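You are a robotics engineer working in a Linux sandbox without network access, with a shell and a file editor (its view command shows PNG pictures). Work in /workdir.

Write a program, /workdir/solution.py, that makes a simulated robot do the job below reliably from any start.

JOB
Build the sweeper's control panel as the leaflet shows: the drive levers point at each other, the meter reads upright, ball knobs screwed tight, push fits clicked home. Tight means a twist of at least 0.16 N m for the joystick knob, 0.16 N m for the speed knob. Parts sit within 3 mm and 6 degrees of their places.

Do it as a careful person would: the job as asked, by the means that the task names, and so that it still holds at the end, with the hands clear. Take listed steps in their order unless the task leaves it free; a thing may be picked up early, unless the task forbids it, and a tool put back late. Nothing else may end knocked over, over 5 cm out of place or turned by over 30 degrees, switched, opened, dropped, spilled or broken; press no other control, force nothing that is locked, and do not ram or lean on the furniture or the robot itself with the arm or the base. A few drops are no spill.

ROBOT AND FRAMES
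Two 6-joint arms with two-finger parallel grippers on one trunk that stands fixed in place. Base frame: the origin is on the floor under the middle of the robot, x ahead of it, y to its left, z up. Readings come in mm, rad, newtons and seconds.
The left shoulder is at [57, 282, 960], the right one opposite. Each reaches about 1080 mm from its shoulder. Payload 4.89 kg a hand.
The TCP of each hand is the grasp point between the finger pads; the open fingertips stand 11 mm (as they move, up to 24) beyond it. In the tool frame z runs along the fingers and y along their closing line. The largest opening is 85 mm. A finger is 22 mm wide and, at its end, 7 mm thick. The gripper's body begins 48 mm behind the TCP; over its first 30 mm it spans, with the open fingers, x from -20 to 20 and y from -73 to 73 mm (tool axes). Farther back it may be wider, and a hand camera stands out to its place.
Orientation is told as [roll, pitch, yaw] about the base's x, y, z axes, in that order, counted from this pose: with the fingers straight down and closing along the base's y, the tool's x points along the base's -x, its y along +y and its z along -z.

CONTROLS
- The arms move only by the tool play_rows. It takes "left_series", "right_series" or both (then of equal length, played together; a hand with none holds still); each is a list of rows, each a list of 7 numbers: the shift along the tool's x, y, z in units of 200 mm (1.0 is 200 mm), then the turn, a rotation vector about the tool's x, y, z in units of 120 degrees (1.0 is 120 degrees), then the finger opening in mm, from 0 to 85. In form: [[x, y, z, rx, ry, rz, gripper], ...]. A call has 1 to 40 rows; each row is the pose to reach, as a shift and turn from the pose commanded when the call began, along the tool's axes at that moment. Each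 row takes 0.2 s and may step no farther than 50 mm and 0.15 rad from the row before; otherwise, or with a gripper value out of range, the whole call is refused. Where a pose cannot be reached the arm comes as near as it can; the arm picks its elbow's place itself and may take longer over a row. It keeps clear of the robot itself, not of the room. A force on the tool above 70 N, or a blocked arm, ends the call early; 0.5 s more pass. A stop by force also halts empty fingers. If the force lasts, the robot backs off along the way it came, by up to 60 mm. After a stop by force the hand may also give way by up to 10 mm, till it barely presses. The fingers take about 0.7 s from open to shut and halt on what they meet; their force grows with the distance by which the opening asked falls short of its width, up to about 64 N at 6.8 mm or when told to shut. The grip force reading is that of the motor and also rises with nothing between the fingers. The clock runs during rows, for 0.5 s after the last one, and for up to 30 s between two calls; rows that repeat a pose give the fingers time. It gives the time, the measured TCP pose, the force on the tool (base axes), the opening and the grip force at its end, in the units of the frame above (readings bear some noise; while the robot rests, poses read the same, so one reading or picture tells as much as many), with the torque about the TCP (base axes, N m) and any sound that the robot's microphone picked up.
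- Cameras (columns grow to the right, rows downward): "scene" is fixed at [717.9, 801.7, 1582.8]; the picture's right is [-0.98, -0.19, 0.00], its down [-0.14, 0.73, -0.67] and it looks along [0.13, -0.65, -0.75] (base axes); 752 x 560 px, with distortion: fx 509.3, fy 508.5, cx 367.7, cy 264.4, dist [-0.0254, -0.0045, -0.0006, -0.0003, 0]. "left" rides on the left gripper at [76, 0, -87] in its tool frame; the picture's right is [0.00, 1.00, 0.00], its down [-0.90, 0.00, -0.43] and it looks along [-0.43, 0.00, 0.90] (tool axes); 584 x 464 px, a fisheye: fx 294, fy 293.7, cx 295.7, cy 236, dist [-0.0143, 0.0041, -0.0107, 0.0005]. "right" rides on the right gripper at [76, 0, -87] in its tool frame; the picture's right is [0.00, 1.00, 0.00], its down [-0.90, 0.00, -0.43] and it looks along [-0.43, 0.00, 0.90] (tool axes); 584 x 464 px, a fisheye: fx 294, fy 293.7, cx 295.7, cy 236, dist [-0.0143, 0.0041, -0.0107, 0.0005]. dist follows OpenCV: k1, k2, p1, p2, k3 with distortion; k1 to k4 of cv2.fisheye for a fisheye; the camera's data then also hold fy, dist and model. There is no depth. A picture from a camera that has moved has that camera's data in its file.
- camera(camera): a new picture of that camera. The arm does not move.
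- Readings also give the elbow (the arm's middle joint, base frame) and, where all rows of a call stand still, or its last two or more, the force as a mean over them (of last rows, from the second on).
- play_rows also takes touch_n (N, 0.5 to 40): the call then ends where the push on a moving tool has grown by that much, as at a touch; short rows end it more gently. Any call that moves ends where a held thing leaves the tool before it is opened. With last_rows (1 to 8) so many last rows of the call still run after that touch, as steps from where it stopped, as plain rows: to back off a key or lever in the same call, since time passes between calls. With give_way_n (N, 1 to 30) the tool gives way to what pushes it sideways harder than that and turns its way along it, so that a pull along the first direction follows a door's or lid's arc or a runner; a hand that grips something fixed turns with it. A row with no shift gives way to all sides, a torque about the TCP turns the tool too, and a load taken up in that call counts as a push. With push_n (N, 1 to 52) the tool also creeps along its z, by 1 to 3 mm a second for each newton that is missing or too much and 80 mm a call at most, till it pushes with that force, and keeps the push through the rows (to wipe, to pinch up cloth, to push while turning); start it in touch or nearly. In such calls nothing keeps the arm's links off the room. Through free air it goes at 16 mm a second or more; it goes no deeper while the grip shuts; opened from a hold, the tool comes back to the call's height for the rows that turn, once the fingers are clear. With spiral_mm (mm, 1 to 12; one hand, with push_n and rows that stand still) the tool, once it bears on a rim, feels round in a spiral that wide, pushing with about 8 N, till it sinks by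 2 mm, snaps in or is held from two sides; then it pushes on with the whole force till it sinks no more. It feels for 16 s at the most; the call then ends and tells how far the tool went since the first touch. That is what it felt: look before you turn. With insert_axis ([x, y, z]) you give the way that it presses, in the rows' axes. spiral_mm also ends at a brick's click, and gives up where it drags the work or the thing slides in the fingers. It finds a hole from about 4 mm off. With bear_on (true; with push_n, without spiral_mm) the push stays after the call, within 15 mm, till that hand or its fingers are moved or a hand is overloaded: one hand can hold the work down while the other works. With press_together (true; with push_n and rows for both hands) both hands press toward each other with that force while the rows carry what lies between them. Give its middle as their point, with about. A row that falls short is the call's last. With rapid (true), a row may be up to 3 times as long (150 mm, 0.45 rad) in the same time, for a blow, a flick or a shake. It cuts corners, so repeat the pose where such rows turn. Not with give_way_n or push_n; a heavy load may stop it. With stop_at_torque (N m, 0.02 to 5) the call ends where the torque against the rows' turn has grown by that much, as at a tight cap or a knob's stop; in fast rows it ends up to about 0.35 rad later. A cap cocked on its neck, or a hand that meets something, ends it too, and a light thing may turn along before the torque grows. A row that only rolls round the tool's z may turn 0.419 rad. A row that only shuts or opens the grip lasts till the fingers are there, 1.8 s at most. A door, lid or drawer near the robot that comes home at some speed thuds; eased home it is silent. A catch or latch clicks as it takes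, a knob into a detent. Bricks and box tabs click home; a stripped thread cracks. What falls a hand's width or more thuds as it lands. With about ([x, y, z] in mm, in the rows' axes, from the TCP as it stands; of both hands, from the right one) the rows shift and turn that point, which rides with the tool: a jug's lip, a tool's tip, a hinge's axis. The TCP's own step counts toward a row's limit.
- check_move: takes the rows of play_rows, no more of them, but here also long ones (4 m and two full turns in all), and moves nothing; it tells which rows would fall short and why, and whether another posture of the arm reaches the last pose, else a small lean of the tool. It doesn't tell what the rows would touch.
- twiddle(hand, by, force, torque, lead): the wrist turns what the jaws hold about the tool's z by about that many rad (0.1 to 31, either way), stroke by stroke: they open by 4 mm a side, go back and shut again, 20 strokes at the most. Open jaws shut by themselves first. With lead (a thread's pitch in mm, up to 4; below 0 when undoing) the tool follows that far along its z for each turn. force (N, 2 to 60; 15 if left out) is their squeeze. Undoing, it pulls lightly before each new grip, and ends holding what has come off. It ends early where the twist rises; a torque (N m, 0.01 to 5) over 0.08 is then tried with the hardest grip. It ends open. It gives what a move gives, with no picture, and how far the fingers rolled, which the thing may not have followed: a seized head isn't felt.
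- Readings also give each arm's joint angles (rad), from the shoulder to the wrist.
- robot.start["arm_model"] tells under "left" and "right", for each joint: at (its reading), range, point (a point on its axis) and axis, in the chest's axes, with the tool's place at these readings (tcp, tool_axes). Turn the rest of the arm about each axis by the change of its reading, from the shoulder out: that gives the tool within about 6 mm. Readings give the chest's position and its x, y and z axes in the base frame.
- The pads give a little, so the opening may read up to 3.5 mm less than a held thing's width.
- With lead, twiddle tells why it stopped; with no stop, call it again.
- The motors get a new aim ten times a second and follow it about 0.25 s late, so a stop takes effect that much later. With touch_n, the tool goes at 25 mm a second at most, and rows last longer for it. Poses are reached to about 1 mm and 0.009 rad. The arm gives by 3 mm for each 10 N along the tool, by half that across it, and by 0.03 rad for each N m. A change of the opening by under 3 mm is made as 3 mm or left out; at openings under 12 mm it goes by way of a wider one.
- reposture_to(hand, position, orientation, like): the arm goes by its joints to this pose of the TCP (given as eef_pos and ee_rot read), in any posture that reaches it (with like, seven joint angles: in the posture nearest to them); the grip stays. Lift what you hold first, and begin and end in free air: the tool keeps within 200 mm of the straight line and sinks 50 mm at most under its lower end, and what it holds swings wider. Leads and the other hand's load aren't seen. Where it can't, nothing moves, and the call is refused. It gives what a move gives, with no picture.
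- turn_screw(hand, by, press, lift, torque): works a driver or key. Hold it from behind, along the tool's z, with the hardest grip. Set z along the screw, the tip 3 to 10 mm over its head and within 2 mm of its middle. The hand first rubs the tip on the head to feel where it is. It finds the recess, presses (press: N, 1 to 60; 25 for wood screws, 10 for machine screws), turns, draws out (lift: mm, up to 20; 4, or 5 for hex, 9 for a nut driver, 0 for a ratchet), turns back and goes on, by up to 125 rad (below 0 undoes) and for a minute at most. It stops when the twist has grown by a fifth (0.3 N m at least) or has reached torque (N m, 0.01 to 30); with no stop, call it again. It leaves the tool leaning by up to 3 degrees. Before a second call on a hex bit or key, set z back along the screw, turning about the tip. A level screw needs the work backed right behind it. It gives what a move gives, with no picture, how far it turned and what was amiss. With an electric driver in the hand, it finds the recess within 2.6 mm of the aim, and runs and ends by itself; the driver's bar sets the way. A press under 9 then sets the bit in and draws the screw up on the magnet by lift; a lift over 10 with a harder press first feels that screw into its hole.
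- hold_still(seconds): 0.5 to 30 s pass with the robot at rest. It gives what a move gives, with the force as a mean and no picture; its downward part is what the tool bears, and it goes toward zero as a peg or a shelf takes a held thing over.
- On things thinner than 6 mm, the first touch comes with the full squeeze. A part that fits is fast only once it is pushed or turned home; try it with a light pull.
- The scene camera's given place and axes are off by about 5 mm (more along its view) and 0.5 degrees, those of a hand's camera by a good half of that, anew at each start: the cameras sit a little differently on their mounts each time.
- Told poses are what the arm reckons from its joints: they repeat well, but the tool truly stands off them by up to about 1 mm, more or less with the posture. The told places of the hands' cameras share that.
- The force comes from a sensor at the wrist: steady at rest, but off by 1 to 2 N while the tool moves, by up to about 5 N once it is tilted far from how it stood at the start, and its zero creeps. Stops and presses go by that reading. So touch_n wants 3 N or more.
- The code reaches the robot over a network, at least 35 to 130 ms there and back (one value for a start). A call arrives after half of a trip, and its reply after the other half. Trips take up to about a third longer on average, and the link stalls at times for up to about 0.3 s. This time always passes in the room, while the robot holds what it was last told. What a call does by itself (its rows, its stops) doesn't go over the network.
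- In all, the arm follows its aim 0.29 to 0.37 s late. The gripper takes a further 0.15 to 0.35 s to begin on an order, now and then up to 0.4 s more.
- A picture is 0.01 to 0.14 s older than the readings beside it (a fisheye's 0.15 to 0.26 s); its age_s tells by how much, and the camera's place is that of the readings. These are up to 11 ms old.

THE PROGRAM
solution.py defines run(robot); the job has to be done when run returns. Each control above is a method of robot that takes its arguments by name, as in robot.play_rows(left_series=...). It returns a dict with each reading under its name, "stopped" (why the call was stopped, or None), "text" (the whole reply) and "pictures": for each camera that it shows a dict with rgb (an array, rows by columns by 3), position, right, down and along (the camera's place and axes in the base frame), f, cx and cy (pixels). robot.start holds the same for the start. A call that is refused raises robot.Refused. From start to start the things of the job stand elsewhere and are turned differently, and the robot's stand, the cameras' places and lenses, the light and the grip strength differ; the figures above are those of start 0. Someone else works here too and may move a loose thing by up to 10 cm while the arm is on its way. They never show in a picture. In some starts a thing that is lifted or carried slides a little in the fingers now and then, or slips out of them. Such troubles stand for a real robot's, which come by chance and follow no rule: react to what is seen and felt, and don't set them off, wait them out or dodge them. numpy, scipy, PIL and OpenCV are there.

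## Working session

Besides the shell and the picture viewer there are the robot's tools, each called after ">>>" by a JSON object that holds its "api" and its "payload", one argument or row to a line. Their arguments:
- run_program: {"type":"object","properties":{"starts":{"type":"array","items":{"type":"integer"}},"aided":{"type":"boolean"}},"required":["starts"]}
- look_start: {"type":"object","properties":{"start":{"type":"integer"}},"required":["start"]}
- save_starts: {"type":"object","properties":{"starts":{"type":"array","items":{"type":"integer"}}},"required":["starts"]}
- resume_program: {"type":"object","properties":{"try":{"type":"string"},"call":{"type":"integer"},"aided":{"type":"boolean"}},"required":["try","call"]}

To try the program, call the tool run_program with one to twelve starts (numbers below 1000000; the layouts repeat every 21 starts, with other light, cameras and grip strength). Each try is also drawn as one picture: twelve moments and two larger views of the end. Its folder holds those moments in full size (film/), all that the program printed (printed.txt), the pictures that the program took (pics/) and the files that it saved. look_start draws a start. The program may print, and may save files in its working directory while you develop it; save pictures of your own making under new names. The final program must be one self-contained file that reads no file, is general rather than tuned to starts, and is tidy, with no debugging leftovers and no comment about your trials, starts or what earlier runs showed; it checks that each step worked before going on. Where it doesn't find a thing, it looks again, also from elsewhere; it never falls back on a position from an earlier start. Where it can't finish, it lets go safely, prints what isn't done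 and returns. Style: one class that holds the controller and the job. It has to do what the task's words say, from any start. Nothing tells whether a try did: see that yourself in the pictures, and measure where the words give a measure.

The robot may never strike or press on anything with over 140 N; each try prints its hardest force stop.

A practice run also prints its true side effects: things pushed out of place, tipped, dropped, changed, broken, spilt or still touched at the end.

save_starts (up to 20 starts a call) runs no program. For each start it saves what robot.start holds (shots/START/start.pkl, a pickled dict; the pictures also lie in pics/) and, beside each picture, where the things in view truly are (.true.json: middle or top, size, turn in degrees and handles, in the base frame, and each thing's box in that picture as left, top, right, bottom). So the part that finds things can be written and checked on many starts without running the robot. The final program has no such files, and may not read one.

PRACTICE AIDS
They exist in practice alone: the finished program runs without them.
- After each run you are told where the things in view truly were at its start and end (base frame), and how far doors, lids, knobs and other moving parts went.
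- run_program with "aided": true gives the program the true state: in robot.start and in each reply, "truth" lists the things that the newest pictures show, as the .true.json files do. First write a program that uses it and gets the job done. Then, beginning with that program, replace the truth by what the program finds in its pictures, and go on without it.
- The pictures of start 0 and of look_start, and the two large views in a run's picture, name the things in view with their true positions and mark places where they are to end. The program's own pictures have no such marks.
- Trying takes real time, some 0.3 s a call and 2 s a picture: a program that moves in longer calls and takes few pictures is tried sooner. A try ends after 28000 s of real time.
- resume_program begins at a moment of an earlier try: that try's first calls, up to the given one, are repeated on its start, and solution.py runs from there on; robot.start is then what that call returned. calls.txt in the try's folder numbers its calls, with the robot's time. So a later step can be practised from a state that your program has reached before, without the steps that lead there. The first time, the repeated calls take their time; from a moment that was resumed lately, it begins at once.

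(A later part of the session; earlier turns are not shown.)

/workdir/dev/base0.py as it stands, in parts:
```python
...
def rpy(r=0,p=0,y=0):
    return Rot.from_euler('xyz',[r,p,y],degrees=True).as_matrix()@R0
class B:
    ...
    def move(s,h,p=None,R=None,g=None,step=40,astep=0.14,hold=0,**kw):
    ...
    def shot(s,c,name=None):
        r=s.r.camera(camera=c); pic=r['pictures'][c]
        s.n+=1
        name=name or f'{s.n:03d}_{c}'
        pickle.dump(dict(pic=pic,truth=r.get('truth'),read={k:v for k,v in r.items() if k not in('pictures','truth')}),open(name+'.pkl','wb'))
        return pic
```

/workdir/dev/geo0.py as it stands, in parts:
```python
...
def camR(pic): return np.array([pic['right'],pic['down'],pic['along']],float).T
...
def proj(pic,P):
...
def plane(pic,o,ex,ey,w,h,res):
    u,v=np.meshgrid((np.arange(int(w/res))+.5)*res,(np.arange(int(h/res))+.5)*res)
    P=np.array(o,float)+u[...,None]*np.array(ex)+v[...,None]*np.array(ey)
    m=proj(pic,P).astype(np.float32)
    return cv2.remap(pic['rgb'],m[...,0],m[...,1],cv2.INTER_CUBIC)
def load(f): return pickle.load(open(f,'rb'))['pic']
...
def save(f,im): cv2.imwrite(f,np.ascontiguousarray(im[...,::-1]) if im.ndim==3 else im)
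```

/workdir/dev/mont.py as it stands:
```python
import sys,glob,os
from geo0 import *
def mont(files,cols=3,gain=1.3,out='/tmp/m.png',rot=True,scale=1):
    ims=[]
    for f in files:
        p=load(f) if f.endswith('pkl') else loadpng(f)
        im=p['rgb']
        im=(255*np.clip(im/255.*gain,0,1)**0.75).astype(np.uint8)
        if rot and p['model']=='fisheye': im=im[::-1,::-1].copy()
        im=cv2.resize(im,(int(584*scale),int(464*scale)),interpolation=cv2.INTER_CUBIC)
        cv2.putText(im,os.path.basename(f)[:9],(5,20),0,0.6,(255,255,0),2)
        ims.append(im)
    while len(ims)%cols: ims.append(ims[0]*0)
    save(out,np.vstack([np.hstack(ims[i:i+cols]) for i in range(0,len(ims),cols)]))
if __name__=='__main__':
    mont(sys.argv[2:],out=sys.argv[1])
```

View /tmp/m.png

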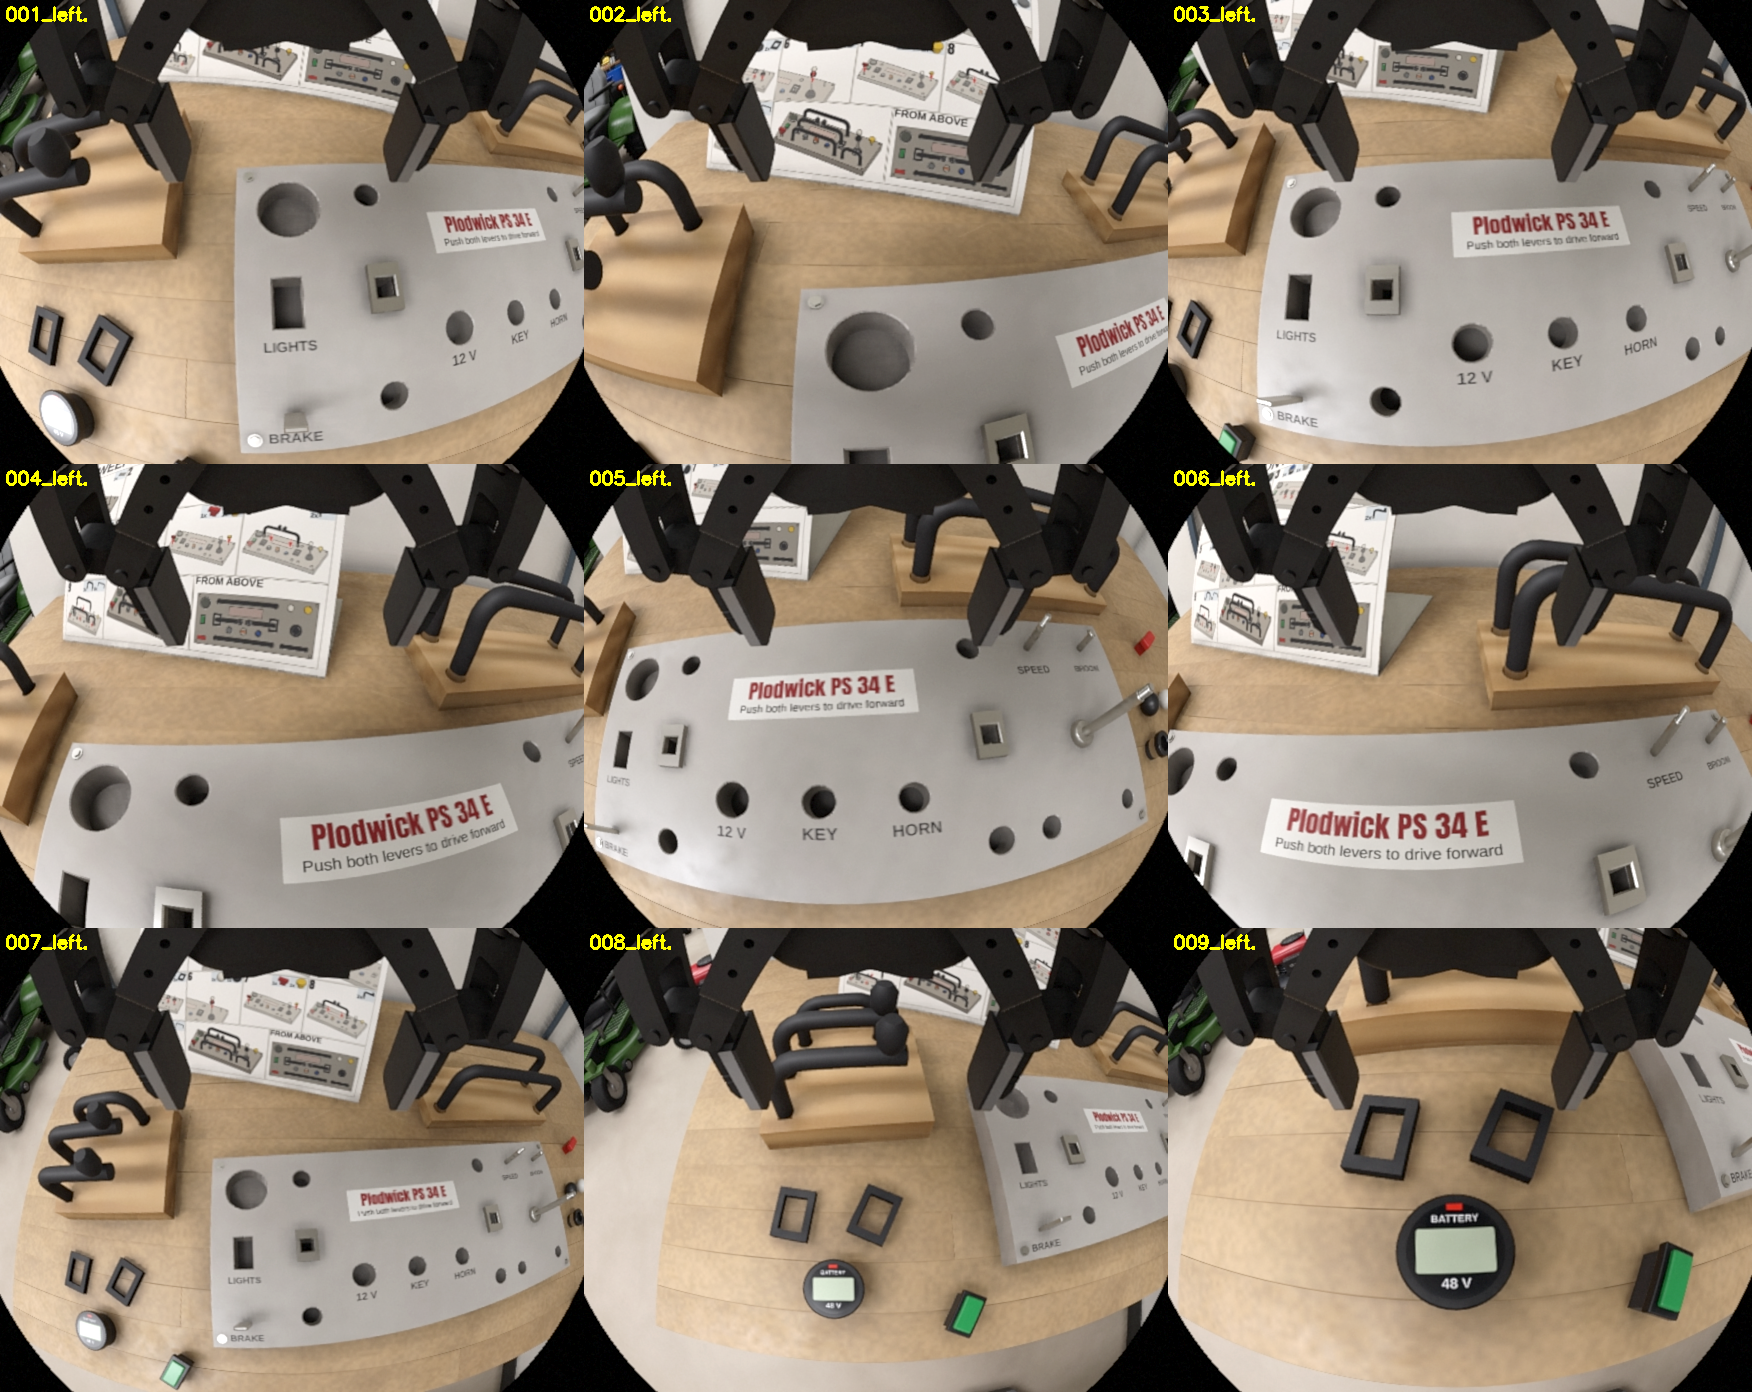

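View /tmp/m2.png

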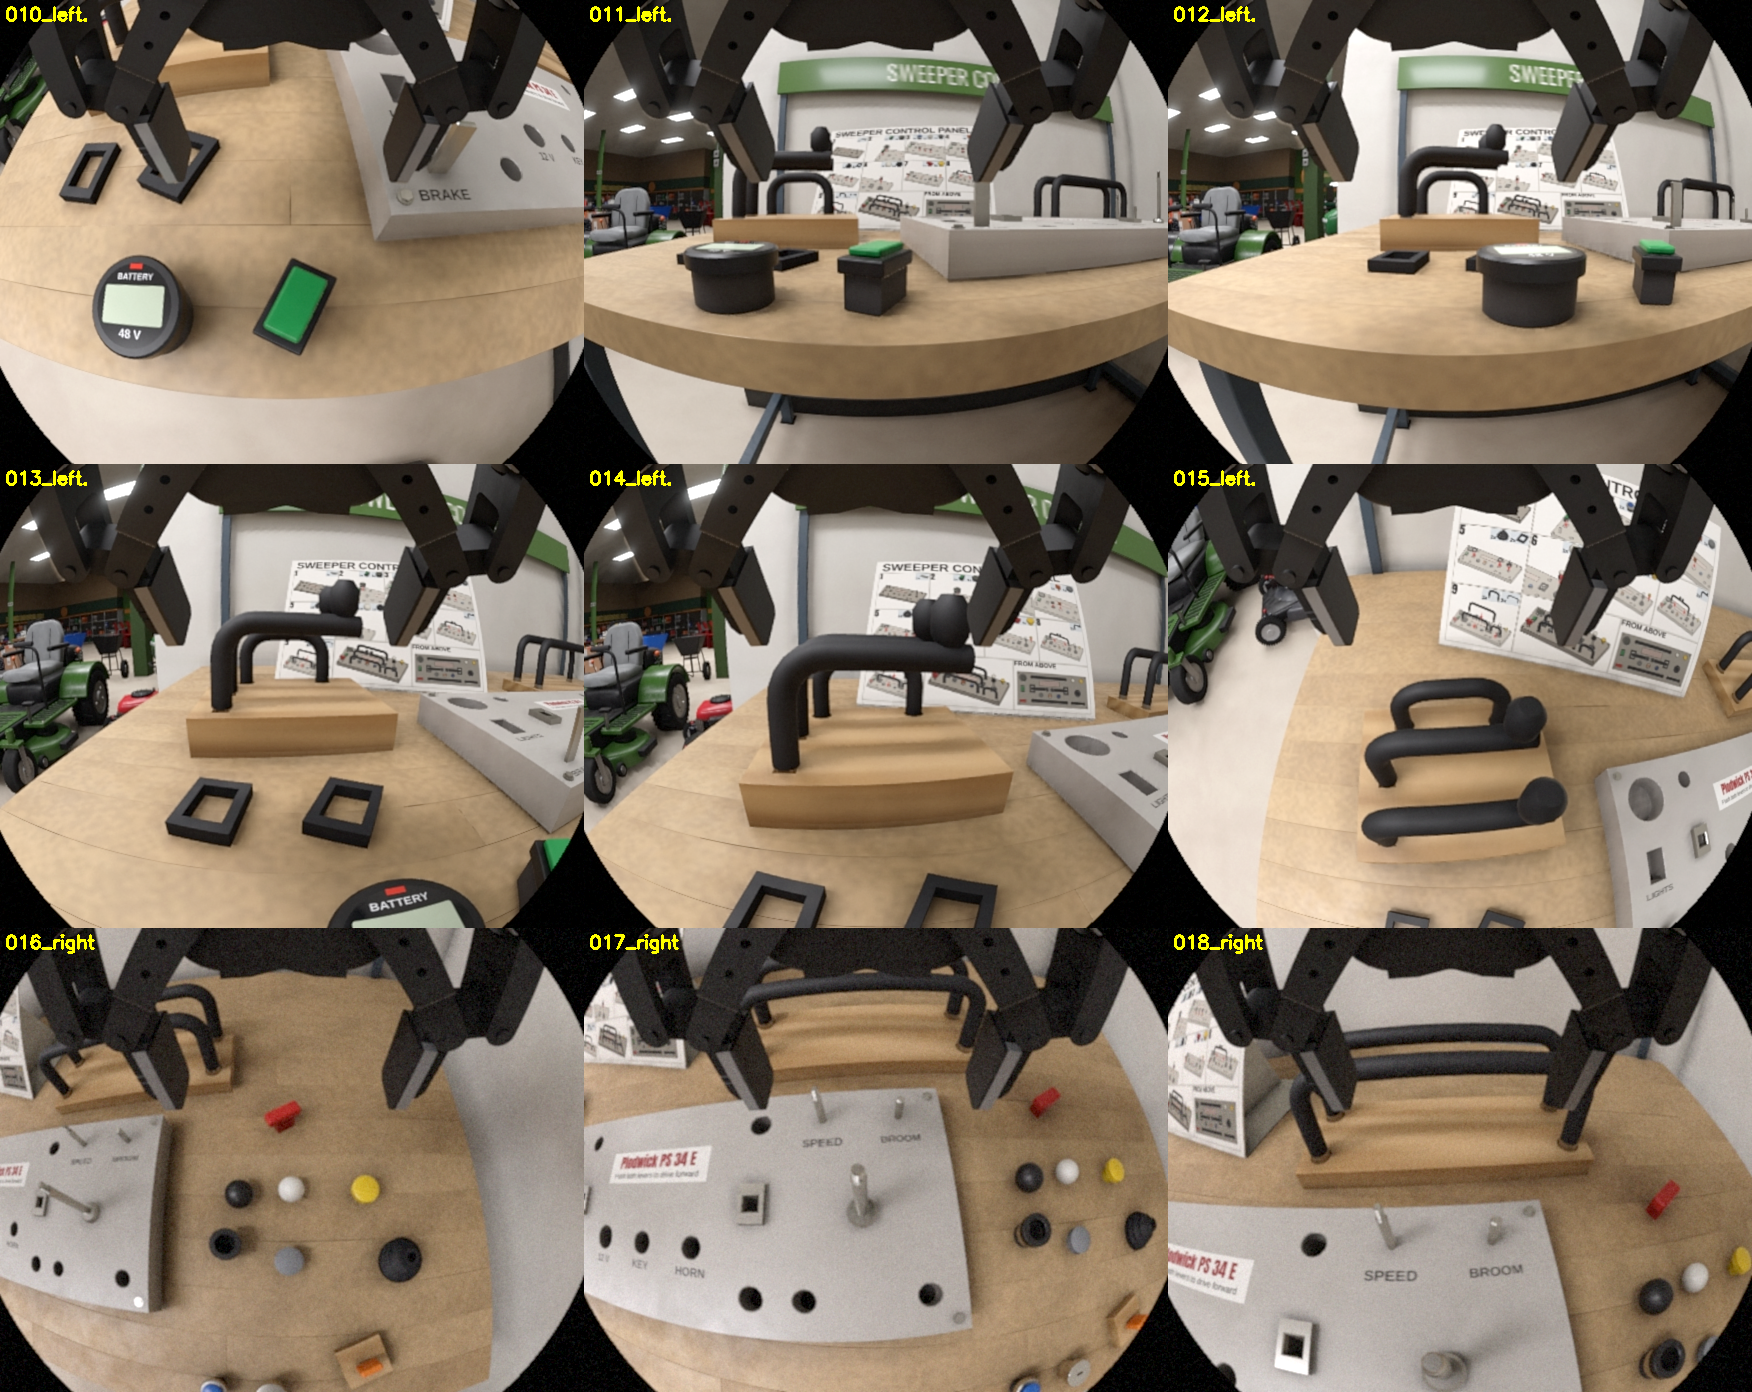

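View /tmp/m3.png

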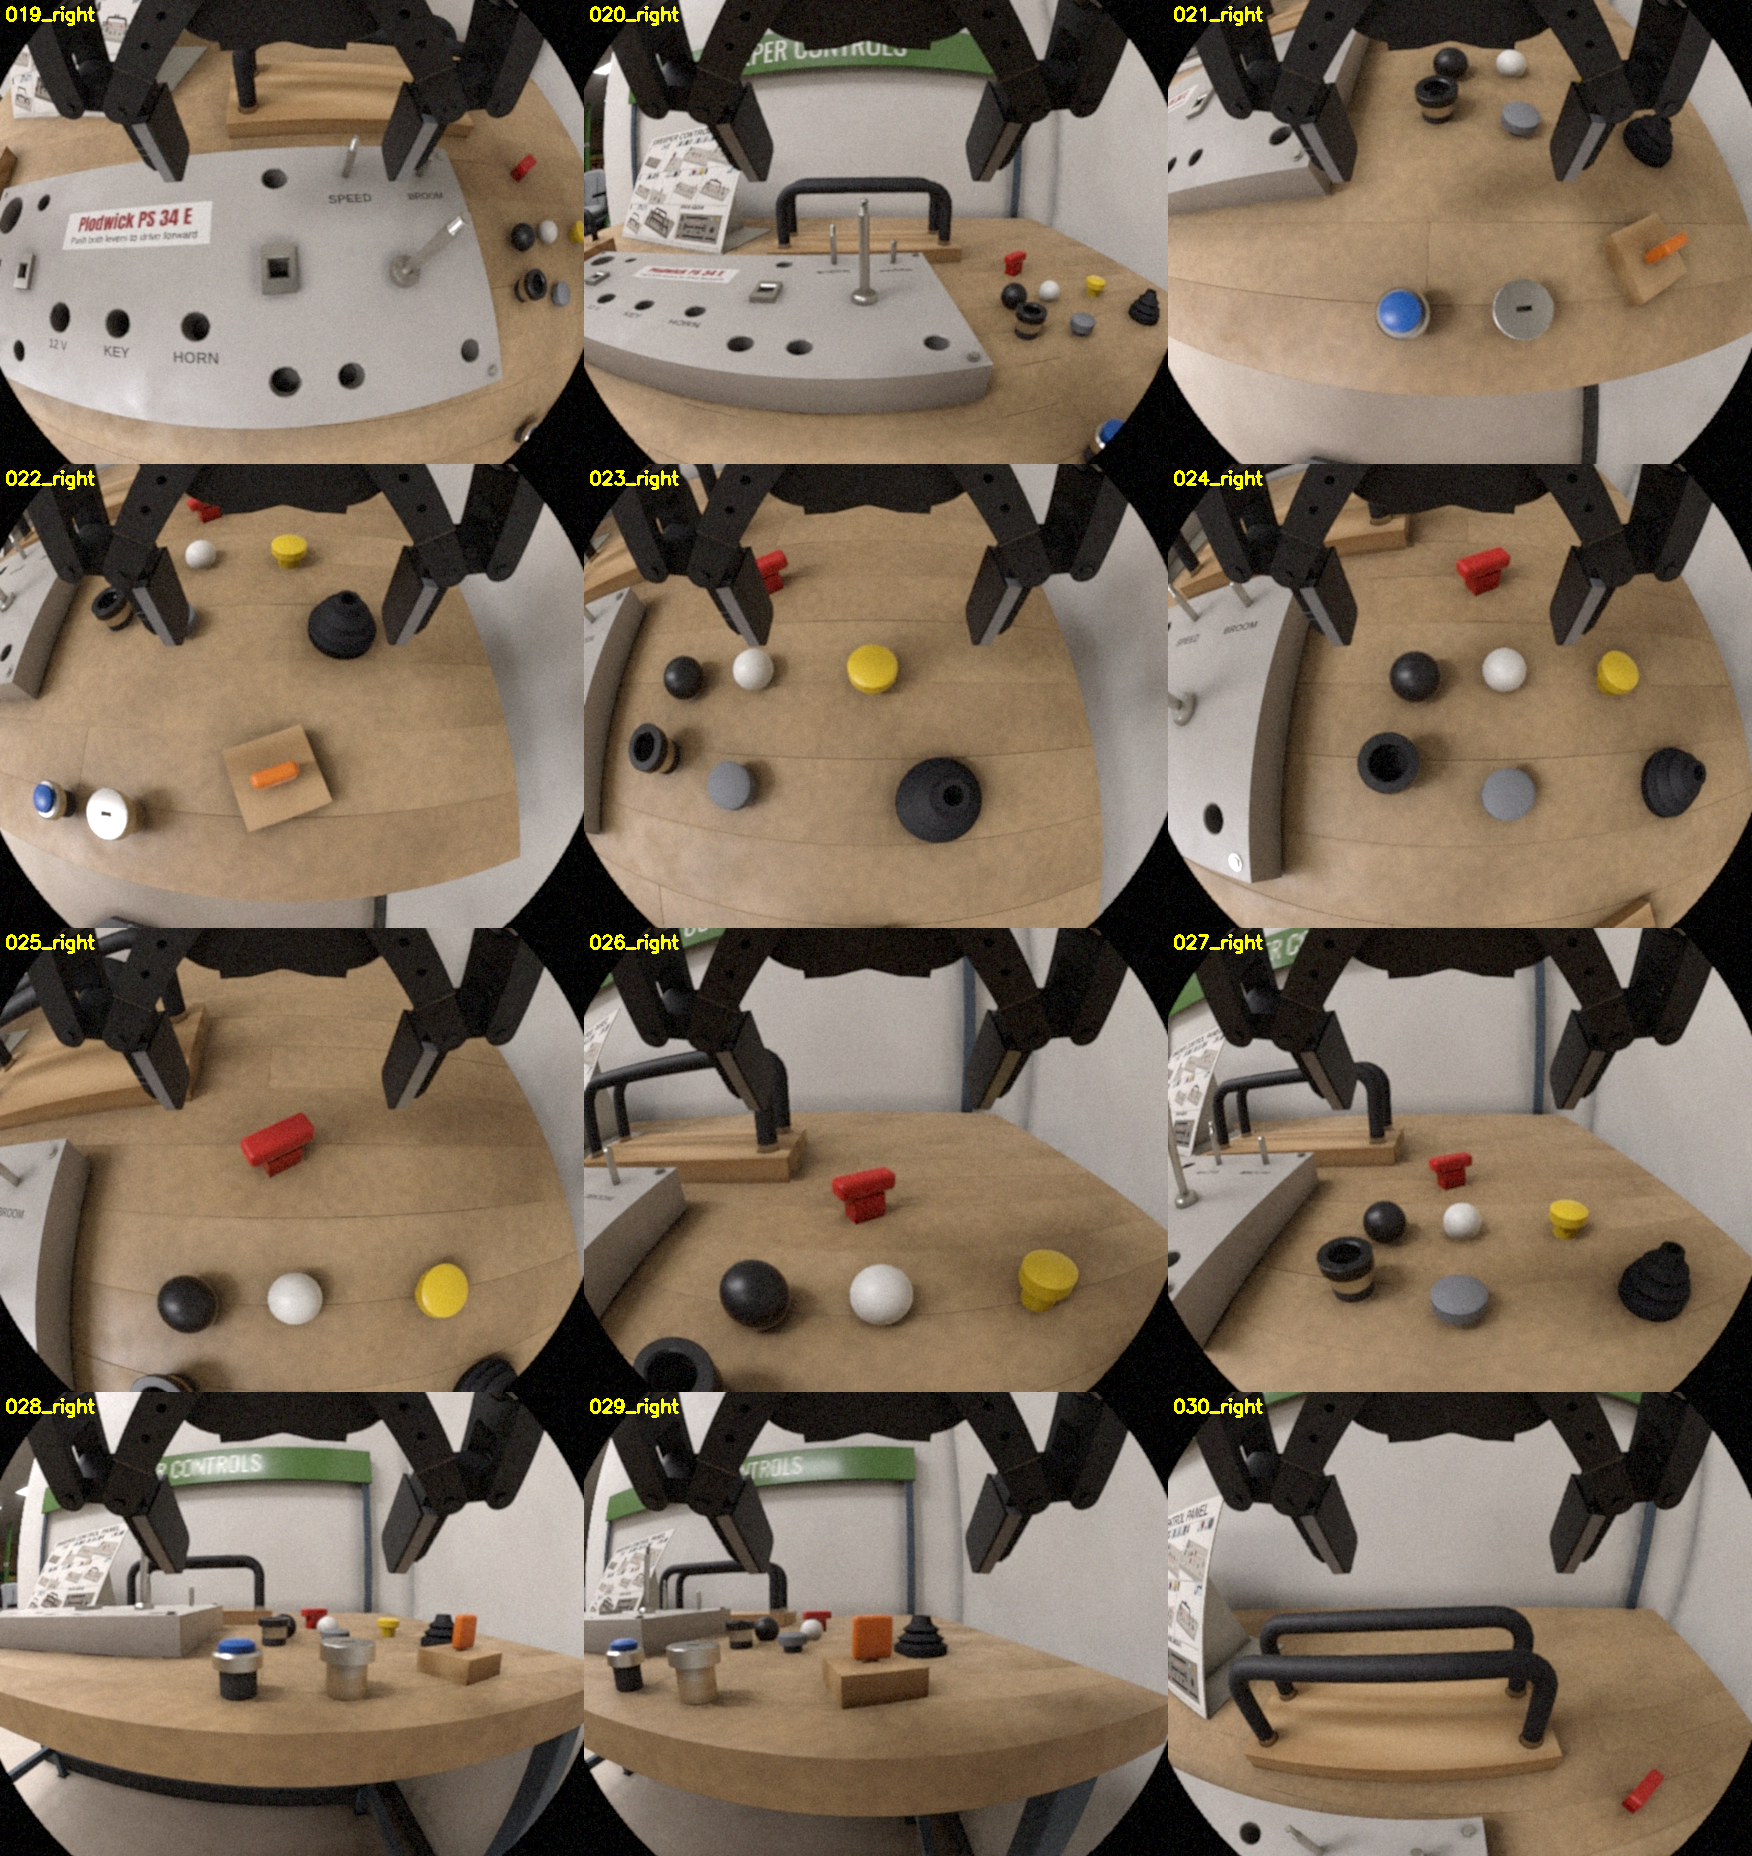

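```bash
cd /workdir/dev; cat > t1.py <<'EOF'
from geo0 import *
r='../runs/005_start0/'
yaw=np.radians(-87); ex=np.array([np.cos(yaw),np.sin(yaw),0]); ey=np.array([-np.sin(yaw),np.cos(yaw),0])
c=np.array([834,6,786.])
ims=[]
for f in ['001_left','005_left','017_right']:
    p=load(r+f+'.pkl')
    im=plane(p,c-300*ex+130*ey,ex,-ey,600,260,1/3)
    im=(255*np.clip(im/255.*1.3,0,1)**0.75).astype(np.uint8)
    for u in range(-300,300,50):
        cv2.line(im,((u+300)*3,0),((u+300)*3,15),(255,255,0),1); cv2.putText(im,str(u),((u+300)*3+2,28),0,0.5,(255,255,0),1)
    for v in range(-100,101,50):
        cv2.line(im,(0,(130-v)*3),(15,(130-v)*3),(255,255,0),1); cv2.putText(im,str(v),(16,(130-v)*3),0,0.5,(255,255,0),1)
    ims.append(im)
save('/tmp/m.png',np.vstack([ims[0],ims[2]]))
EOF
python3 t1.py
```

```text
(no output)
```

View /tmp/m.png

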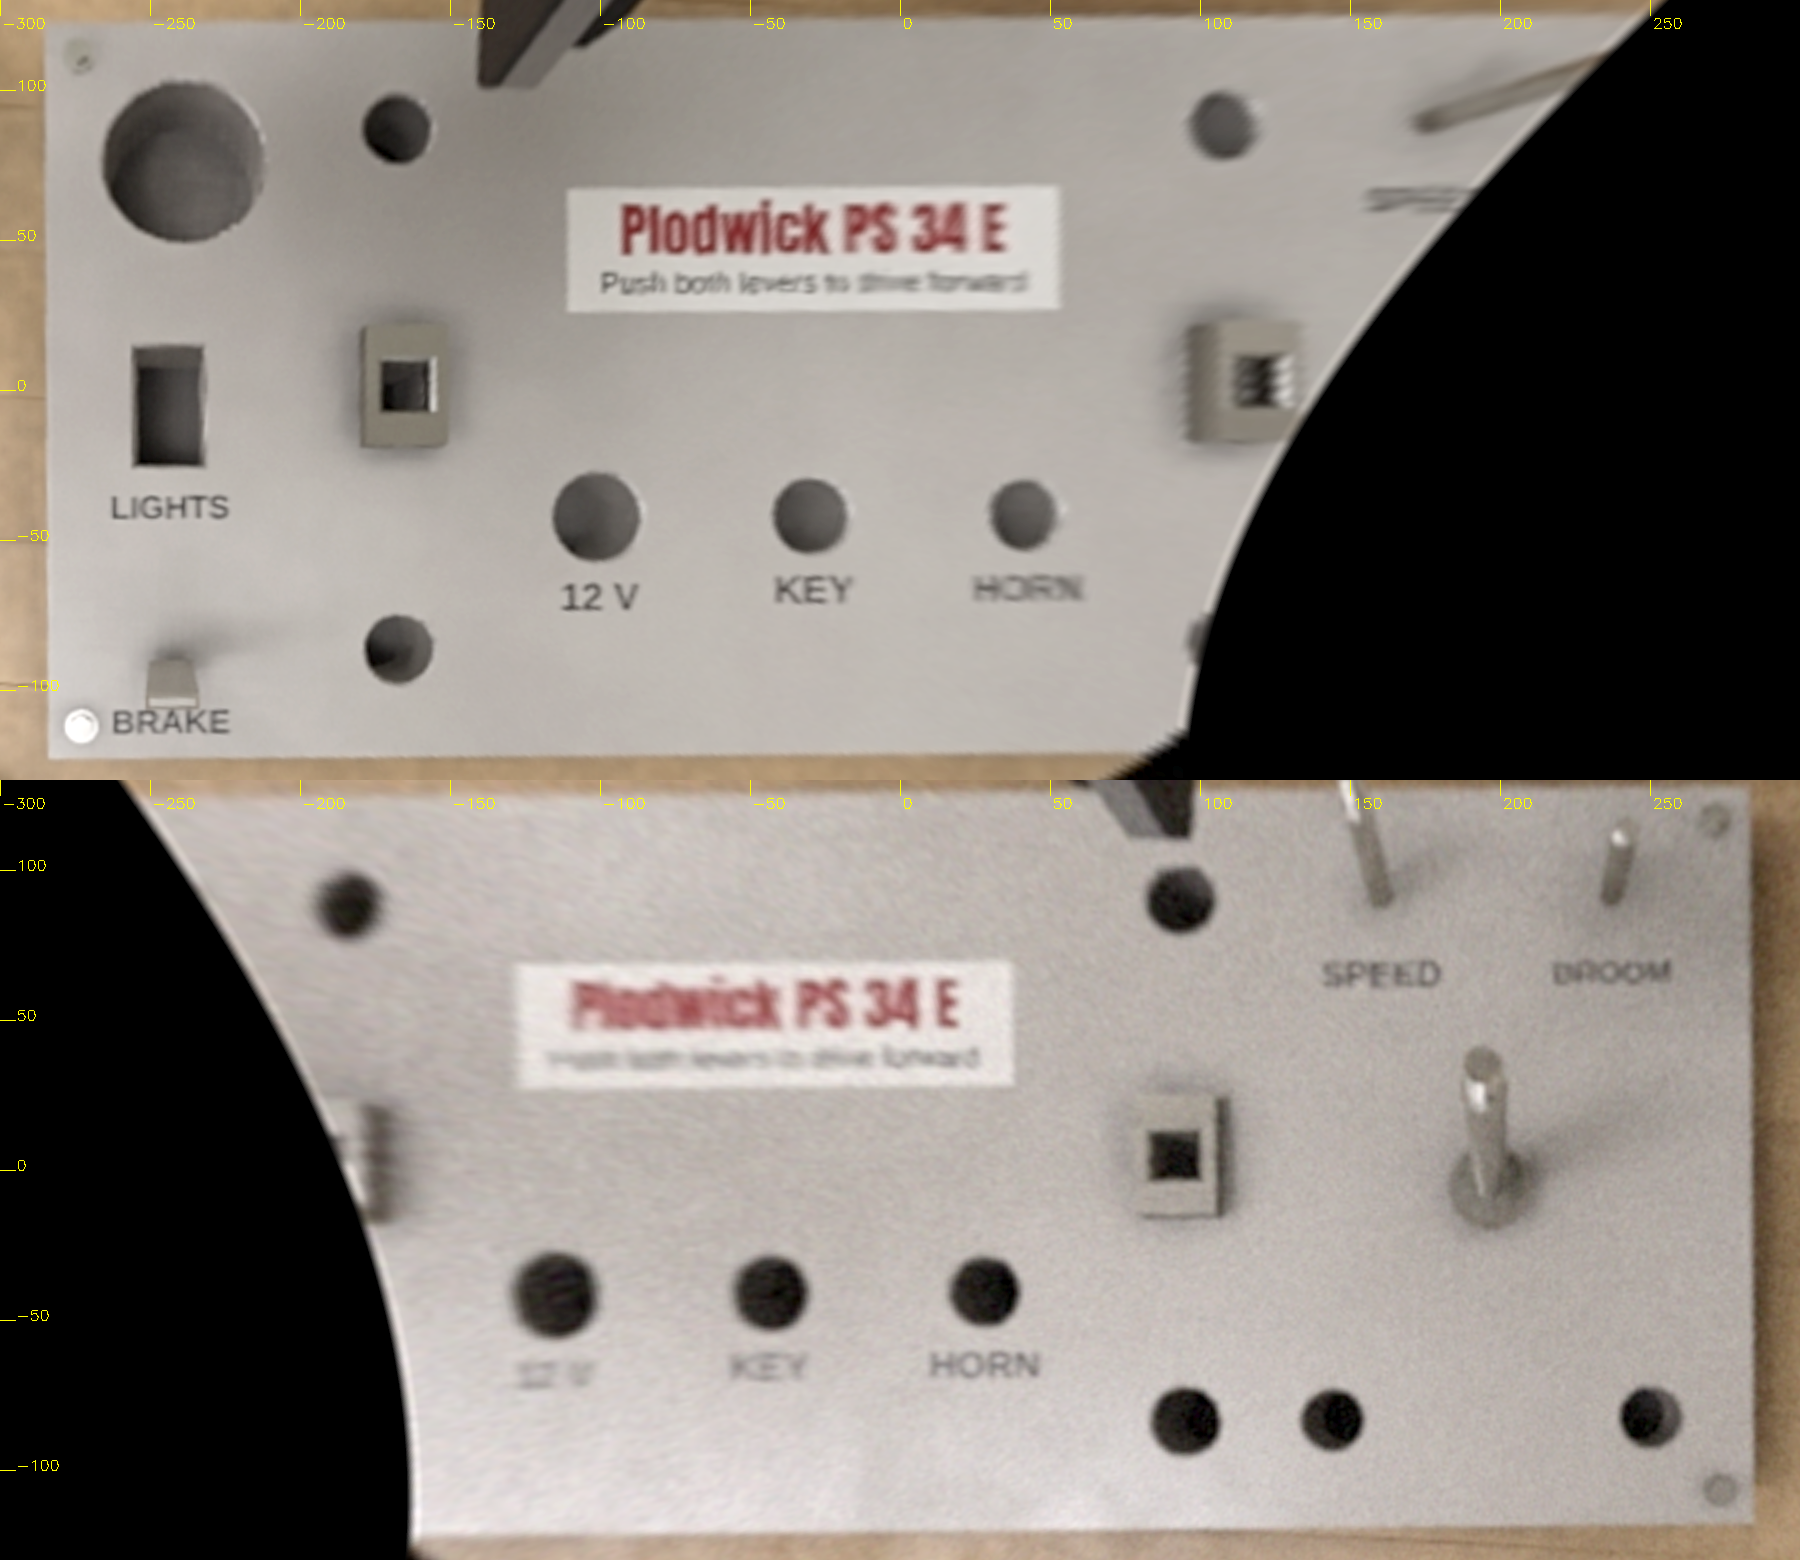

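```bash
cd /workdir
cat dev/base0.py > solution.py; cat >> solution.py <<'EOF'
def run(robot):
    b=B(robot); t0=time.time()
    def v(h,p,R,g=None):
        b.move(h,p,R,g=g,hold=3); b.shot(h)
    b.move('right',[600,-450,1050],rpy(0,0,0))
    v('left',[850,250,900],rpy(0,0,0))
    v('left',[850,120,900],rpy(0,0,0))
    v('left',[850,0,930],rpy(0,0,0))
    v('left',[830,100,900],rpy(0,0,-60))
    v('left',[800,50,930],rpy(0,0,-110))
    v('left',[830,250,900],rpy(0,0,60))
    v('left',[780,200,900],rpy(0,0,130))
    v('left',[780,150,900],rpy(0,-35,0))
    v('left',[800,200,900],rpy(25,0,0))
    v('left',[800,150,930],rpy(-25,0,0))
    v('left',[850,200,1000],rpy(0,0,0))
    for d in ([0.2,0,0],[0.4,0,0],[1,0,0],[0,0,0],[0,0.3,0],[0,0,0.3],[0,0,0]):
        b.move('left',np.array([850,200,1000])+d,hold=2)
    b.move('left',[700,450,1080],rpy(0,0,0))
    v('right',[850,-250,930],rpy(0,0,0))
    v('right',[850,-120,930],rpy(0,0,0))
    v('right',[830,0,930],rpy(0,0,0))
    v('right',[830,-100,930],rpy(0,0,60))
    v('right',[800,-50,930],rpy(0,0,110))
    v('right',[830,-250,930],rpy(0,0,-60))
    v('right',[780,-200,930],rpy(0,0,-130))
    v('right',[780,-150,930],rpy(0,-35,0))
    v('right',[800,-150,930],rpy(25,0,0))
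    v('right',[800,-200,930],rpy(-25,0,0))
    b.move('right',[700,-450,1050],rpy(0,0,0))
    b.move('left',[500,420,1080],rpy(0,0,0))
    b.move('left',[450,420,1080],rpy(0,10,0))
    for g in (85,70,55,40,25,12,0):
        b.move('left',g=g,hold=5); b.shot('left'); print(b.last['left_gripper_width'],b.last['left_grip_force'])
    print(time.time()-t0)
EOF
```

```text
(no output)
```

>>> {"api": "run_program", "payload": {
  "starts": [0],
  "aided": true
}}

```text
start 0: the program ran to its end; ended at 101 s after 68 calls; force stops 0; side effects: none; picture: runs/006_start0/film.png
truly, at the start (base frame, mm): control panel middle [834.0, 6.0, 819.0], turned -87.0 degrees; drive lever middle [877.0, 469.0, 835.0], turned -85.0 degrees; lever seal middle [762.0, 515.0, 755.0], turned -98.0 degrees; drive lever middle [937.0, 474.0, 835.0], turned -85.0 degrees; lever seal middle [763.0, 425.0, 755.0], turned -114.0 degrees; joystick boot middle [794.0, -562.0, 769.0], turned -81.0 degrees; grab bar middle [1116.0, -186.0, 822.0], turned -86.0 degrees; grab bar middle [1046.0, -191.0, 822.0], turned -86.0 degrees; hand rest middle [998.0, 469.0, 812.0], turned -85.0 degrees; battery meter middle [682.0, 465.0, 767.0], turned -88.0 degrees; light switch middle [652.0, 336.0, 768.0], turned -116.0 degrees; horn button middle [646.0, -353.0, 766.0], turned -73.0 degrees; key switch middle [647.0, -415.0, 766.0], turned -86.0 degrees; ignition key middle [678.0, -514.0, 775.0], turned -70.0 degrees; power outlet middle [815.0, -365.0, 765.0], turned -91.0 degrees; outlet cover middle [799.0, -433.0, 760.0], turned -66.0 degrees
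truly, at the end (base frame, mm): control panel middle [834.0, 6.0, 819.0], turned -87.0 degrees; drive lever middle [877.0, 469.0, 835.0], turned -85.0 degrees; lever seal middle [762.0, 515.0, 755.0], turned -98.0 degrees; drive lever middle [937.0, 474.0, 835.0], turned -85.0 degrees; lever seal middle [763.0, 425.0, 755.0], turned -114.0 degrees; joystick boot middle [794.0, -562.0, 769.0], turned -81.0 degrees; grab bar middle [1116.0, -186.0, 822.0], turned -86.0 degrees; grab bar middle [1046.0, -191.0, 822.0], turned -86.0 degrees; hand rest middle [998.0, 469.0, 812.0], turned -85.0 degrees; battery meter middle [682.0, 465.0, 767.0], turned -88.0 degrees; light switch middle [652.0, 336.0, 768.0], turned -116.0 degrees; horn button middle [646.0, -353.0, 766.0], turned -73.0 degrees; key switch middle [647.0, -415.0, 766.0], turned -86.0 degrees; ignition key middle [678.0, -514.0, 775.0], turned -70.0 degrees; power outlet middle [815.0, -365.0, 765.0], turned -91.0 degrees; outlet cover middle [799.0, -433.0, 760.0], turned -66.0 degrees
[-0.1  0.2  0.3] [-0.    0.29  0.11] F [-0.5, -0.2, 0.4]
left to [ 850.4  200.  1000. ] err [-0.3  0.2  0.3] [-0.    0.29  0.11] F [-0.6, -0.1, 0.2]
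left to [ 851.  200. 1000.] err [0.2 0.6 0.4] [-0.    0.29  0.11] F [-0.9, -0.1, 0.1]
left to [ 850.  200. 1000.] err [0.1 0.2 0.4] [-0.    0.29  0.11] F [0.0, 0.3, 0.2]
left to [ 850.   200.3 1000. ] err [0.1 0.  0.4] [-0.    0.29  0.11] F [-0.1, 0.5, -0.1]
left to [ 850.   200.  1000.3] err [0.1 0.3 0.1] [-0.    0.29  0.11] F [-0.2, 0.5, 0.1]
left to [ 850.  200. 1000.] err [0.1 0.3 0.4] [-0.    0.29  0.11] F [-0.4, 0.3, 0.0]
left to [ 700.  450. 1080.] err [-0.2  0.4  0.4] [-0.17  0.23  0.11] F [-0.4, 0.1, 0.2]
right to [ 850. -250.  930.] err [-0.5  0.3  0. ] [-0.11 -0.11 -0.11] F [-0.1, -0.2, 0.9]
right to [ 850. -120.  930.] err [-0.3  0.2  0.1] [-0.11 -0.11 -0.11] F [-0.6, -0.2, 0.4]
right to [830.   0. 930.] err [-0.3 -0.  -0.2] [-0.11 -0.11 -0.11] F [-0.1, -0.2, 0.0]
right to [ 830. -100.  930.] err [-0.3 -0.1  0.3] [ 0.21  0.01 -0.24] F [0.0, 0.2, 0.1]
right to [800. -50. 930.] err [-0.4  0.   0.4] [0.07 0.15 0.01] F [-0.3, 0.2, 0.7]
right to [ 830. -250.  930.] err [-0.6  0.4  0.3] [ 0.34 -0.13 -0.22] F [0.3, 0.1, 0.3]
right to [ 780. -200.  930.] err [0.3 0.1 0. ] [ 0.06 -0.2   0.11] F [-0.5, -0.7, 0.0]
right to [ 780. -150.  930.] err [ 0.1  0.1 -0.1] [ 0.09 -0.01 -0.05] F [-0.9, 0.1, -0.1]
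right to [ 800. -150.  930.] err [-0.2  0.3  0.1] [ 0.04 -0.29 -0.23] F [-2.1, -0.1, -0.9]
right to [ 800. -200.  930.] err [0.2 0.3 0.3] [ 0.02 -0.   -0.23] F [0.0, 0.0, 0.1]
right to [ 700. -450. 1050.] err [ 0.7  1.  -0.8] [0.11 0.   0.11] F [-0.6, 0.4, -0.2]
left to [ 500.  420. 1080.] err [0.2 0.2 0.1] [-0.11 -0.11  0.11] F [0.5, -0.5, 0.2]
left to [ 450.  420. 1080.] err [-0.3 -0.5  0.6] [ 0.   -0.09  0.11] F [-0.1, 1.3, 0.7]
left to [ 450.  420. 1080.] err [ 0.  -0.2  0.6] [-0.    0.03  0.11] F [-0.1, 1.5, 0.6]
85.1 0.1
left to [ 450.  420. 1080.] err [ 0.  -0.2  0.6] [-0.    0.03  0.11] F [0.1, 1.3, 0.8]
70.4 0.2
left to [ 450.  420. 1080.] err [ 0.  -0.2  0.6] [-0.    0.03  0.11] F [-0.2, 1.3, 0.8]
55.0 0.1
left to [ 450.  420. 1080.] err [ 0.  -0.2  0.6] [-0.    0.03  0.11] F [0.1, 1.4, 0.4]
40.3 0.1
left to [ 450.  420. 1080.] err [ 0.  -0.2  0.6] [-0.    0.03  0.11] F [0.1, 1.4, 0.8]
25.3 0.1
left to [ 450.  420. 1080.] err [ 0.  -0.2  0.6] [-0.    0.03  0.11] F [0.1, 1.3, 0.9]
12.5 0.0
left to [ 450.  420. 1080.] err [ 0.  -0.2  0.6] [-0.    0.03  0.11] F [0.0, 1.4, 1.0]
0.0 46.0
183.4374623298645
```

```bash
cd /workdir/dev; cat > ba.py <<'EOF'
from geo0 import *
import glob,sys
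from scipy.optimize import least_squares
from scipy.spatial.transform import Rotation as Rot
from scipy.ndimage import gaussian_filter1d
def corr(p,d):
    q=dict(p); R=camR(p); q['position']=np.array(p['position'])+R@d[:3]
    R=R@Rot.from_rotvec(d[3:6]/200).as_matrix(); q['right'],q['down'],q['along']=R.T
    q['f']=p['f']*(1+d[6]/200); q['fy']=p['fy']*(1+d[6]/200)
    return q
def circ(c,n):
    a=np.arange(n)*2*np.pi/n; N=np.c_[np.cos(a),np.sin(a),0*a]
    return np.array([c[0],c[1],0])+c[2]*N,N
def rect(c,n):
    t=np.linspace(-.8,.8,n); P=[];N=[]
    for s in(-1,1):
        P+=[np.c_[c[0]+s*c[2]/2+0*t,c[1]+t*c[3]/2,0*t],np.c_[c[0]+t*c[2]/2,c[1]+s*c[3]/2+0*t,0*t]]
        N+=[np.tile([s,0,0],(n,1)),np.tile([0,s,0],(n,1))]
    return np.vstack(P),np.vstack(N).astype(float)
F=dict(meter=[-240,74,26.2],bl=[-172,86,11.3],br=[100,86,11.3],fl=[-172,-86,11.3],fr=[100,-86,11.3],h1=[146,-86,10],h2=[252,-86,10],
 out=[-106,-42,14.3],key=[-36,-42,12.3],horn=[34,-42,11.3],light=[-244,-5,23,40],label=[-35,45,160,40],outer=[0,0,570,240])
names=list(F); x0=np.concatenate([F[k] for k in names]).astype(float)
def model(x):
    P=[];N=[];K=[];i=0
    for j,k in enumerate(names):
        c=x[i:i+len(F[k])]; i+=len(F[k])
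        if k=='outer': c=np.array([0,0,c[2],c[3]])
        a,b=circ(c,24) if len(c)==3 else rect(c,30 if k=='outer' else 8)
        P.append(a);N.append(b);K+=[j]*len(a)
    return np.vstack(P),np.vstack(N),np.array(K)
def toW(P,pp): return P@Rot.from_euler('z',pp[3],degrees=True).as_matrix().T+pp[:3]
r=sys.argv[1]
files=sorted(glob.glob(r+'/*.pkl'))[:21]
pics=[load(f) for f in files]; side=[0 if 'left' in f else 1 for f in files]
X=np.r_[834,6,790,-87.0,np.zeros(14),x0]
def find(p,P,N,K,reach,pp):
    a=proj(p,toW(P,pp)); T=np.cross(N,[0,0,1]); t=proj(p,toW(P+.5*T,pp))-a; b=proj(p,toW(P+.5*N,pp))-a
    t/=np.linalg.norm(t,axis=1)[:,None]; n=np.c_[t[:,1],-t[:,0]]; n*=np.sign((n*b).sum(1))[:,None]
    s=np.arange(-reach-2,reach+2.01,.5)
    rgb=p['rgb'].astype(np.float32); g=rgb.mean(2); w=(rgb[...,0]-rgb[...,2])
    def prof(im):
        return sum(cv2.remap(im,*(a[:,None]+k*t[:,None]+s[None,:,None]*n[:,None]).astype(np.float32).transpose(2,0,1),cv2.INTER_LINEAR) for k in(-1,0,1))/3
    pg=prof(g); pr=np.where((K==12)[:,None],prof(w),np.where((K==11)[:,None],-pg,pg))
    d=gaussian_filter1d(pr,1.5,axis=1,order=1)[:,3:-3]; s=s[3:-3]
    i=np.clip(d.argmax(1),1,len(s)-2); j=np.arange(len(i)); y0,y1,y2=d[j,i-1],d[j,i],d[j,i+1]
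    off=s[i]+.25*(y0-y2)/np.minimum(y0-2*y1+y2,-1e-6)
    ok=(y1>1)&(y1>=y0)&(y1>=y2)&(np.hypot(a[:,0]-292,a[:,1]-232)<280)&(a[:,1]>6)&(a[:,1]<458)&((a[:,1]<275)|((abs(a[:,0]-295)<75)&(a[:,1]<390)))
    return a+off[:,None]*n,n,ok
for it,reach in enumerate([9,7,4,3,2,2]):
    P,N,K=model(X[18:])
    obs=[find(corr(p,X[4+7*s:11+7*s]),P,N,K,reach,X[:4]) for p,s in zip(pics,side)]
    def res(X,parts=False):
        P,N,K=model(X[18:]); W=toW(P,X[:4])
        out=[((proj(corr(p,X[4+7*s:11+7*s]),W[o[2]])-o[0][o[2]])*o[1][o[2]]).sum(1) for p,s,o in zip(pics,side,obs)]
        if parts: return out
        return np.concatenate(out+[(X[18:]-x0)*(1 if it==0 else 0.05),X[4:18]*.05])
    X=least_squares(res,X,loss='soft_l1',f_scale=.3,max_nfev=15).x
    print(it,X[:4].round(2),X[4:11].round(2),X[11:18].round(2),np.median(abs(res(X))))
i=18
for k in names: print(k,X[i:i+len(F[k])].round(2)); i+=len(F[k])
print([round(float(np.median(abs(o))),2) for o in res(X,True)])
pickle.dump(X,open('/tmp/ba.pkl','wb'))
EOF
time python3 ba.py ../runs/006_start0; python3 mont.py /tmp/m.png ../runs/006_start0/02[2-8]*.pkl
```

```text
0 [834.74   5.71 789.52 -86.47] [-0.24  0.09  1.32 -0.19  0.07 -0.45  0.23] [-1.04 -0.3   1.6   0.29  0.09 -0.33  0.5 ] 0.27582291511161633
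1 [834.74   5.71 789.53 -86.48] [-0.25  0.14  1.26 -0.16  0.07 -0.46  0.26] [-0.9  -0.19  1.74  0.35 -0.01 -0.34  0.4 ] 0.2444712435763074
2 [834.73   5.71 789.54 -86.48] [-0.25  0.14  1.26 -0.16  0.07 -0.46  0.26] [-0.9  -0.19  1.73  0.35 -0.01 -0.34  0.4 ] 0.24616233706547908
3 [834.73   5.71 789.54 -86.48] [-0.25  0.14  1.26 -0.16  0.07 -0.46  0.26] [-0.9  -0.2   1.73  0.35 -0.01 -0.34  0.4 ] 0.24594543260373278
4 [834.73   5.71 789.54 -86.48] [-0.24  0.14  1.26 -0.16  0.06 -0.46  0.26] [-0.9  -0.19  1.73  0.35 -0.01 -0.34  0.4 ] 0.24642057172453127
5 [834.73   5.71 789.54 -86.48] [-0.24  0.14  1.26 -0.16  0.06 -0.46  0.25] [-0.9  -0.19  1.73  0.35 -0.01 -0.34  0.4 ] 0.24626997545811802
meter [-239.17   74.39   26.31]
bl [-169.3    84.4    11.12]
br [99.06 84.16 10.91]
fl [-169.67  -85.01   11.3 ]
fr [ 98.87 -85.01  11.16]
h1 [146.64 -85.06   9.91]
h2 [250.34 -85.05   9.87]
out [-104.86  -42.18   14.39]
key [-35.17 -42.3   12.3 ]
horn [ 34.33 -42.25  11.29]
light [-244.34   -5.27   23.43   38.9 ]
label [-34.87  44.85 158.88  40.15]
outer [ -0.    -0.   569.09 240.36]
[0.21, 0.19, 0.28, 0.22, 0.18, 0.15, 0.25, 0.28, 0.15, 0.29, 0.18, 0.41, 0.24, 0.52, 0.17, 0.32, 0.18, 0.18, 0.47, 0.33, 0.22]
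real	0m7.468s
user	0m10.390s
sys	0m0.136s
```

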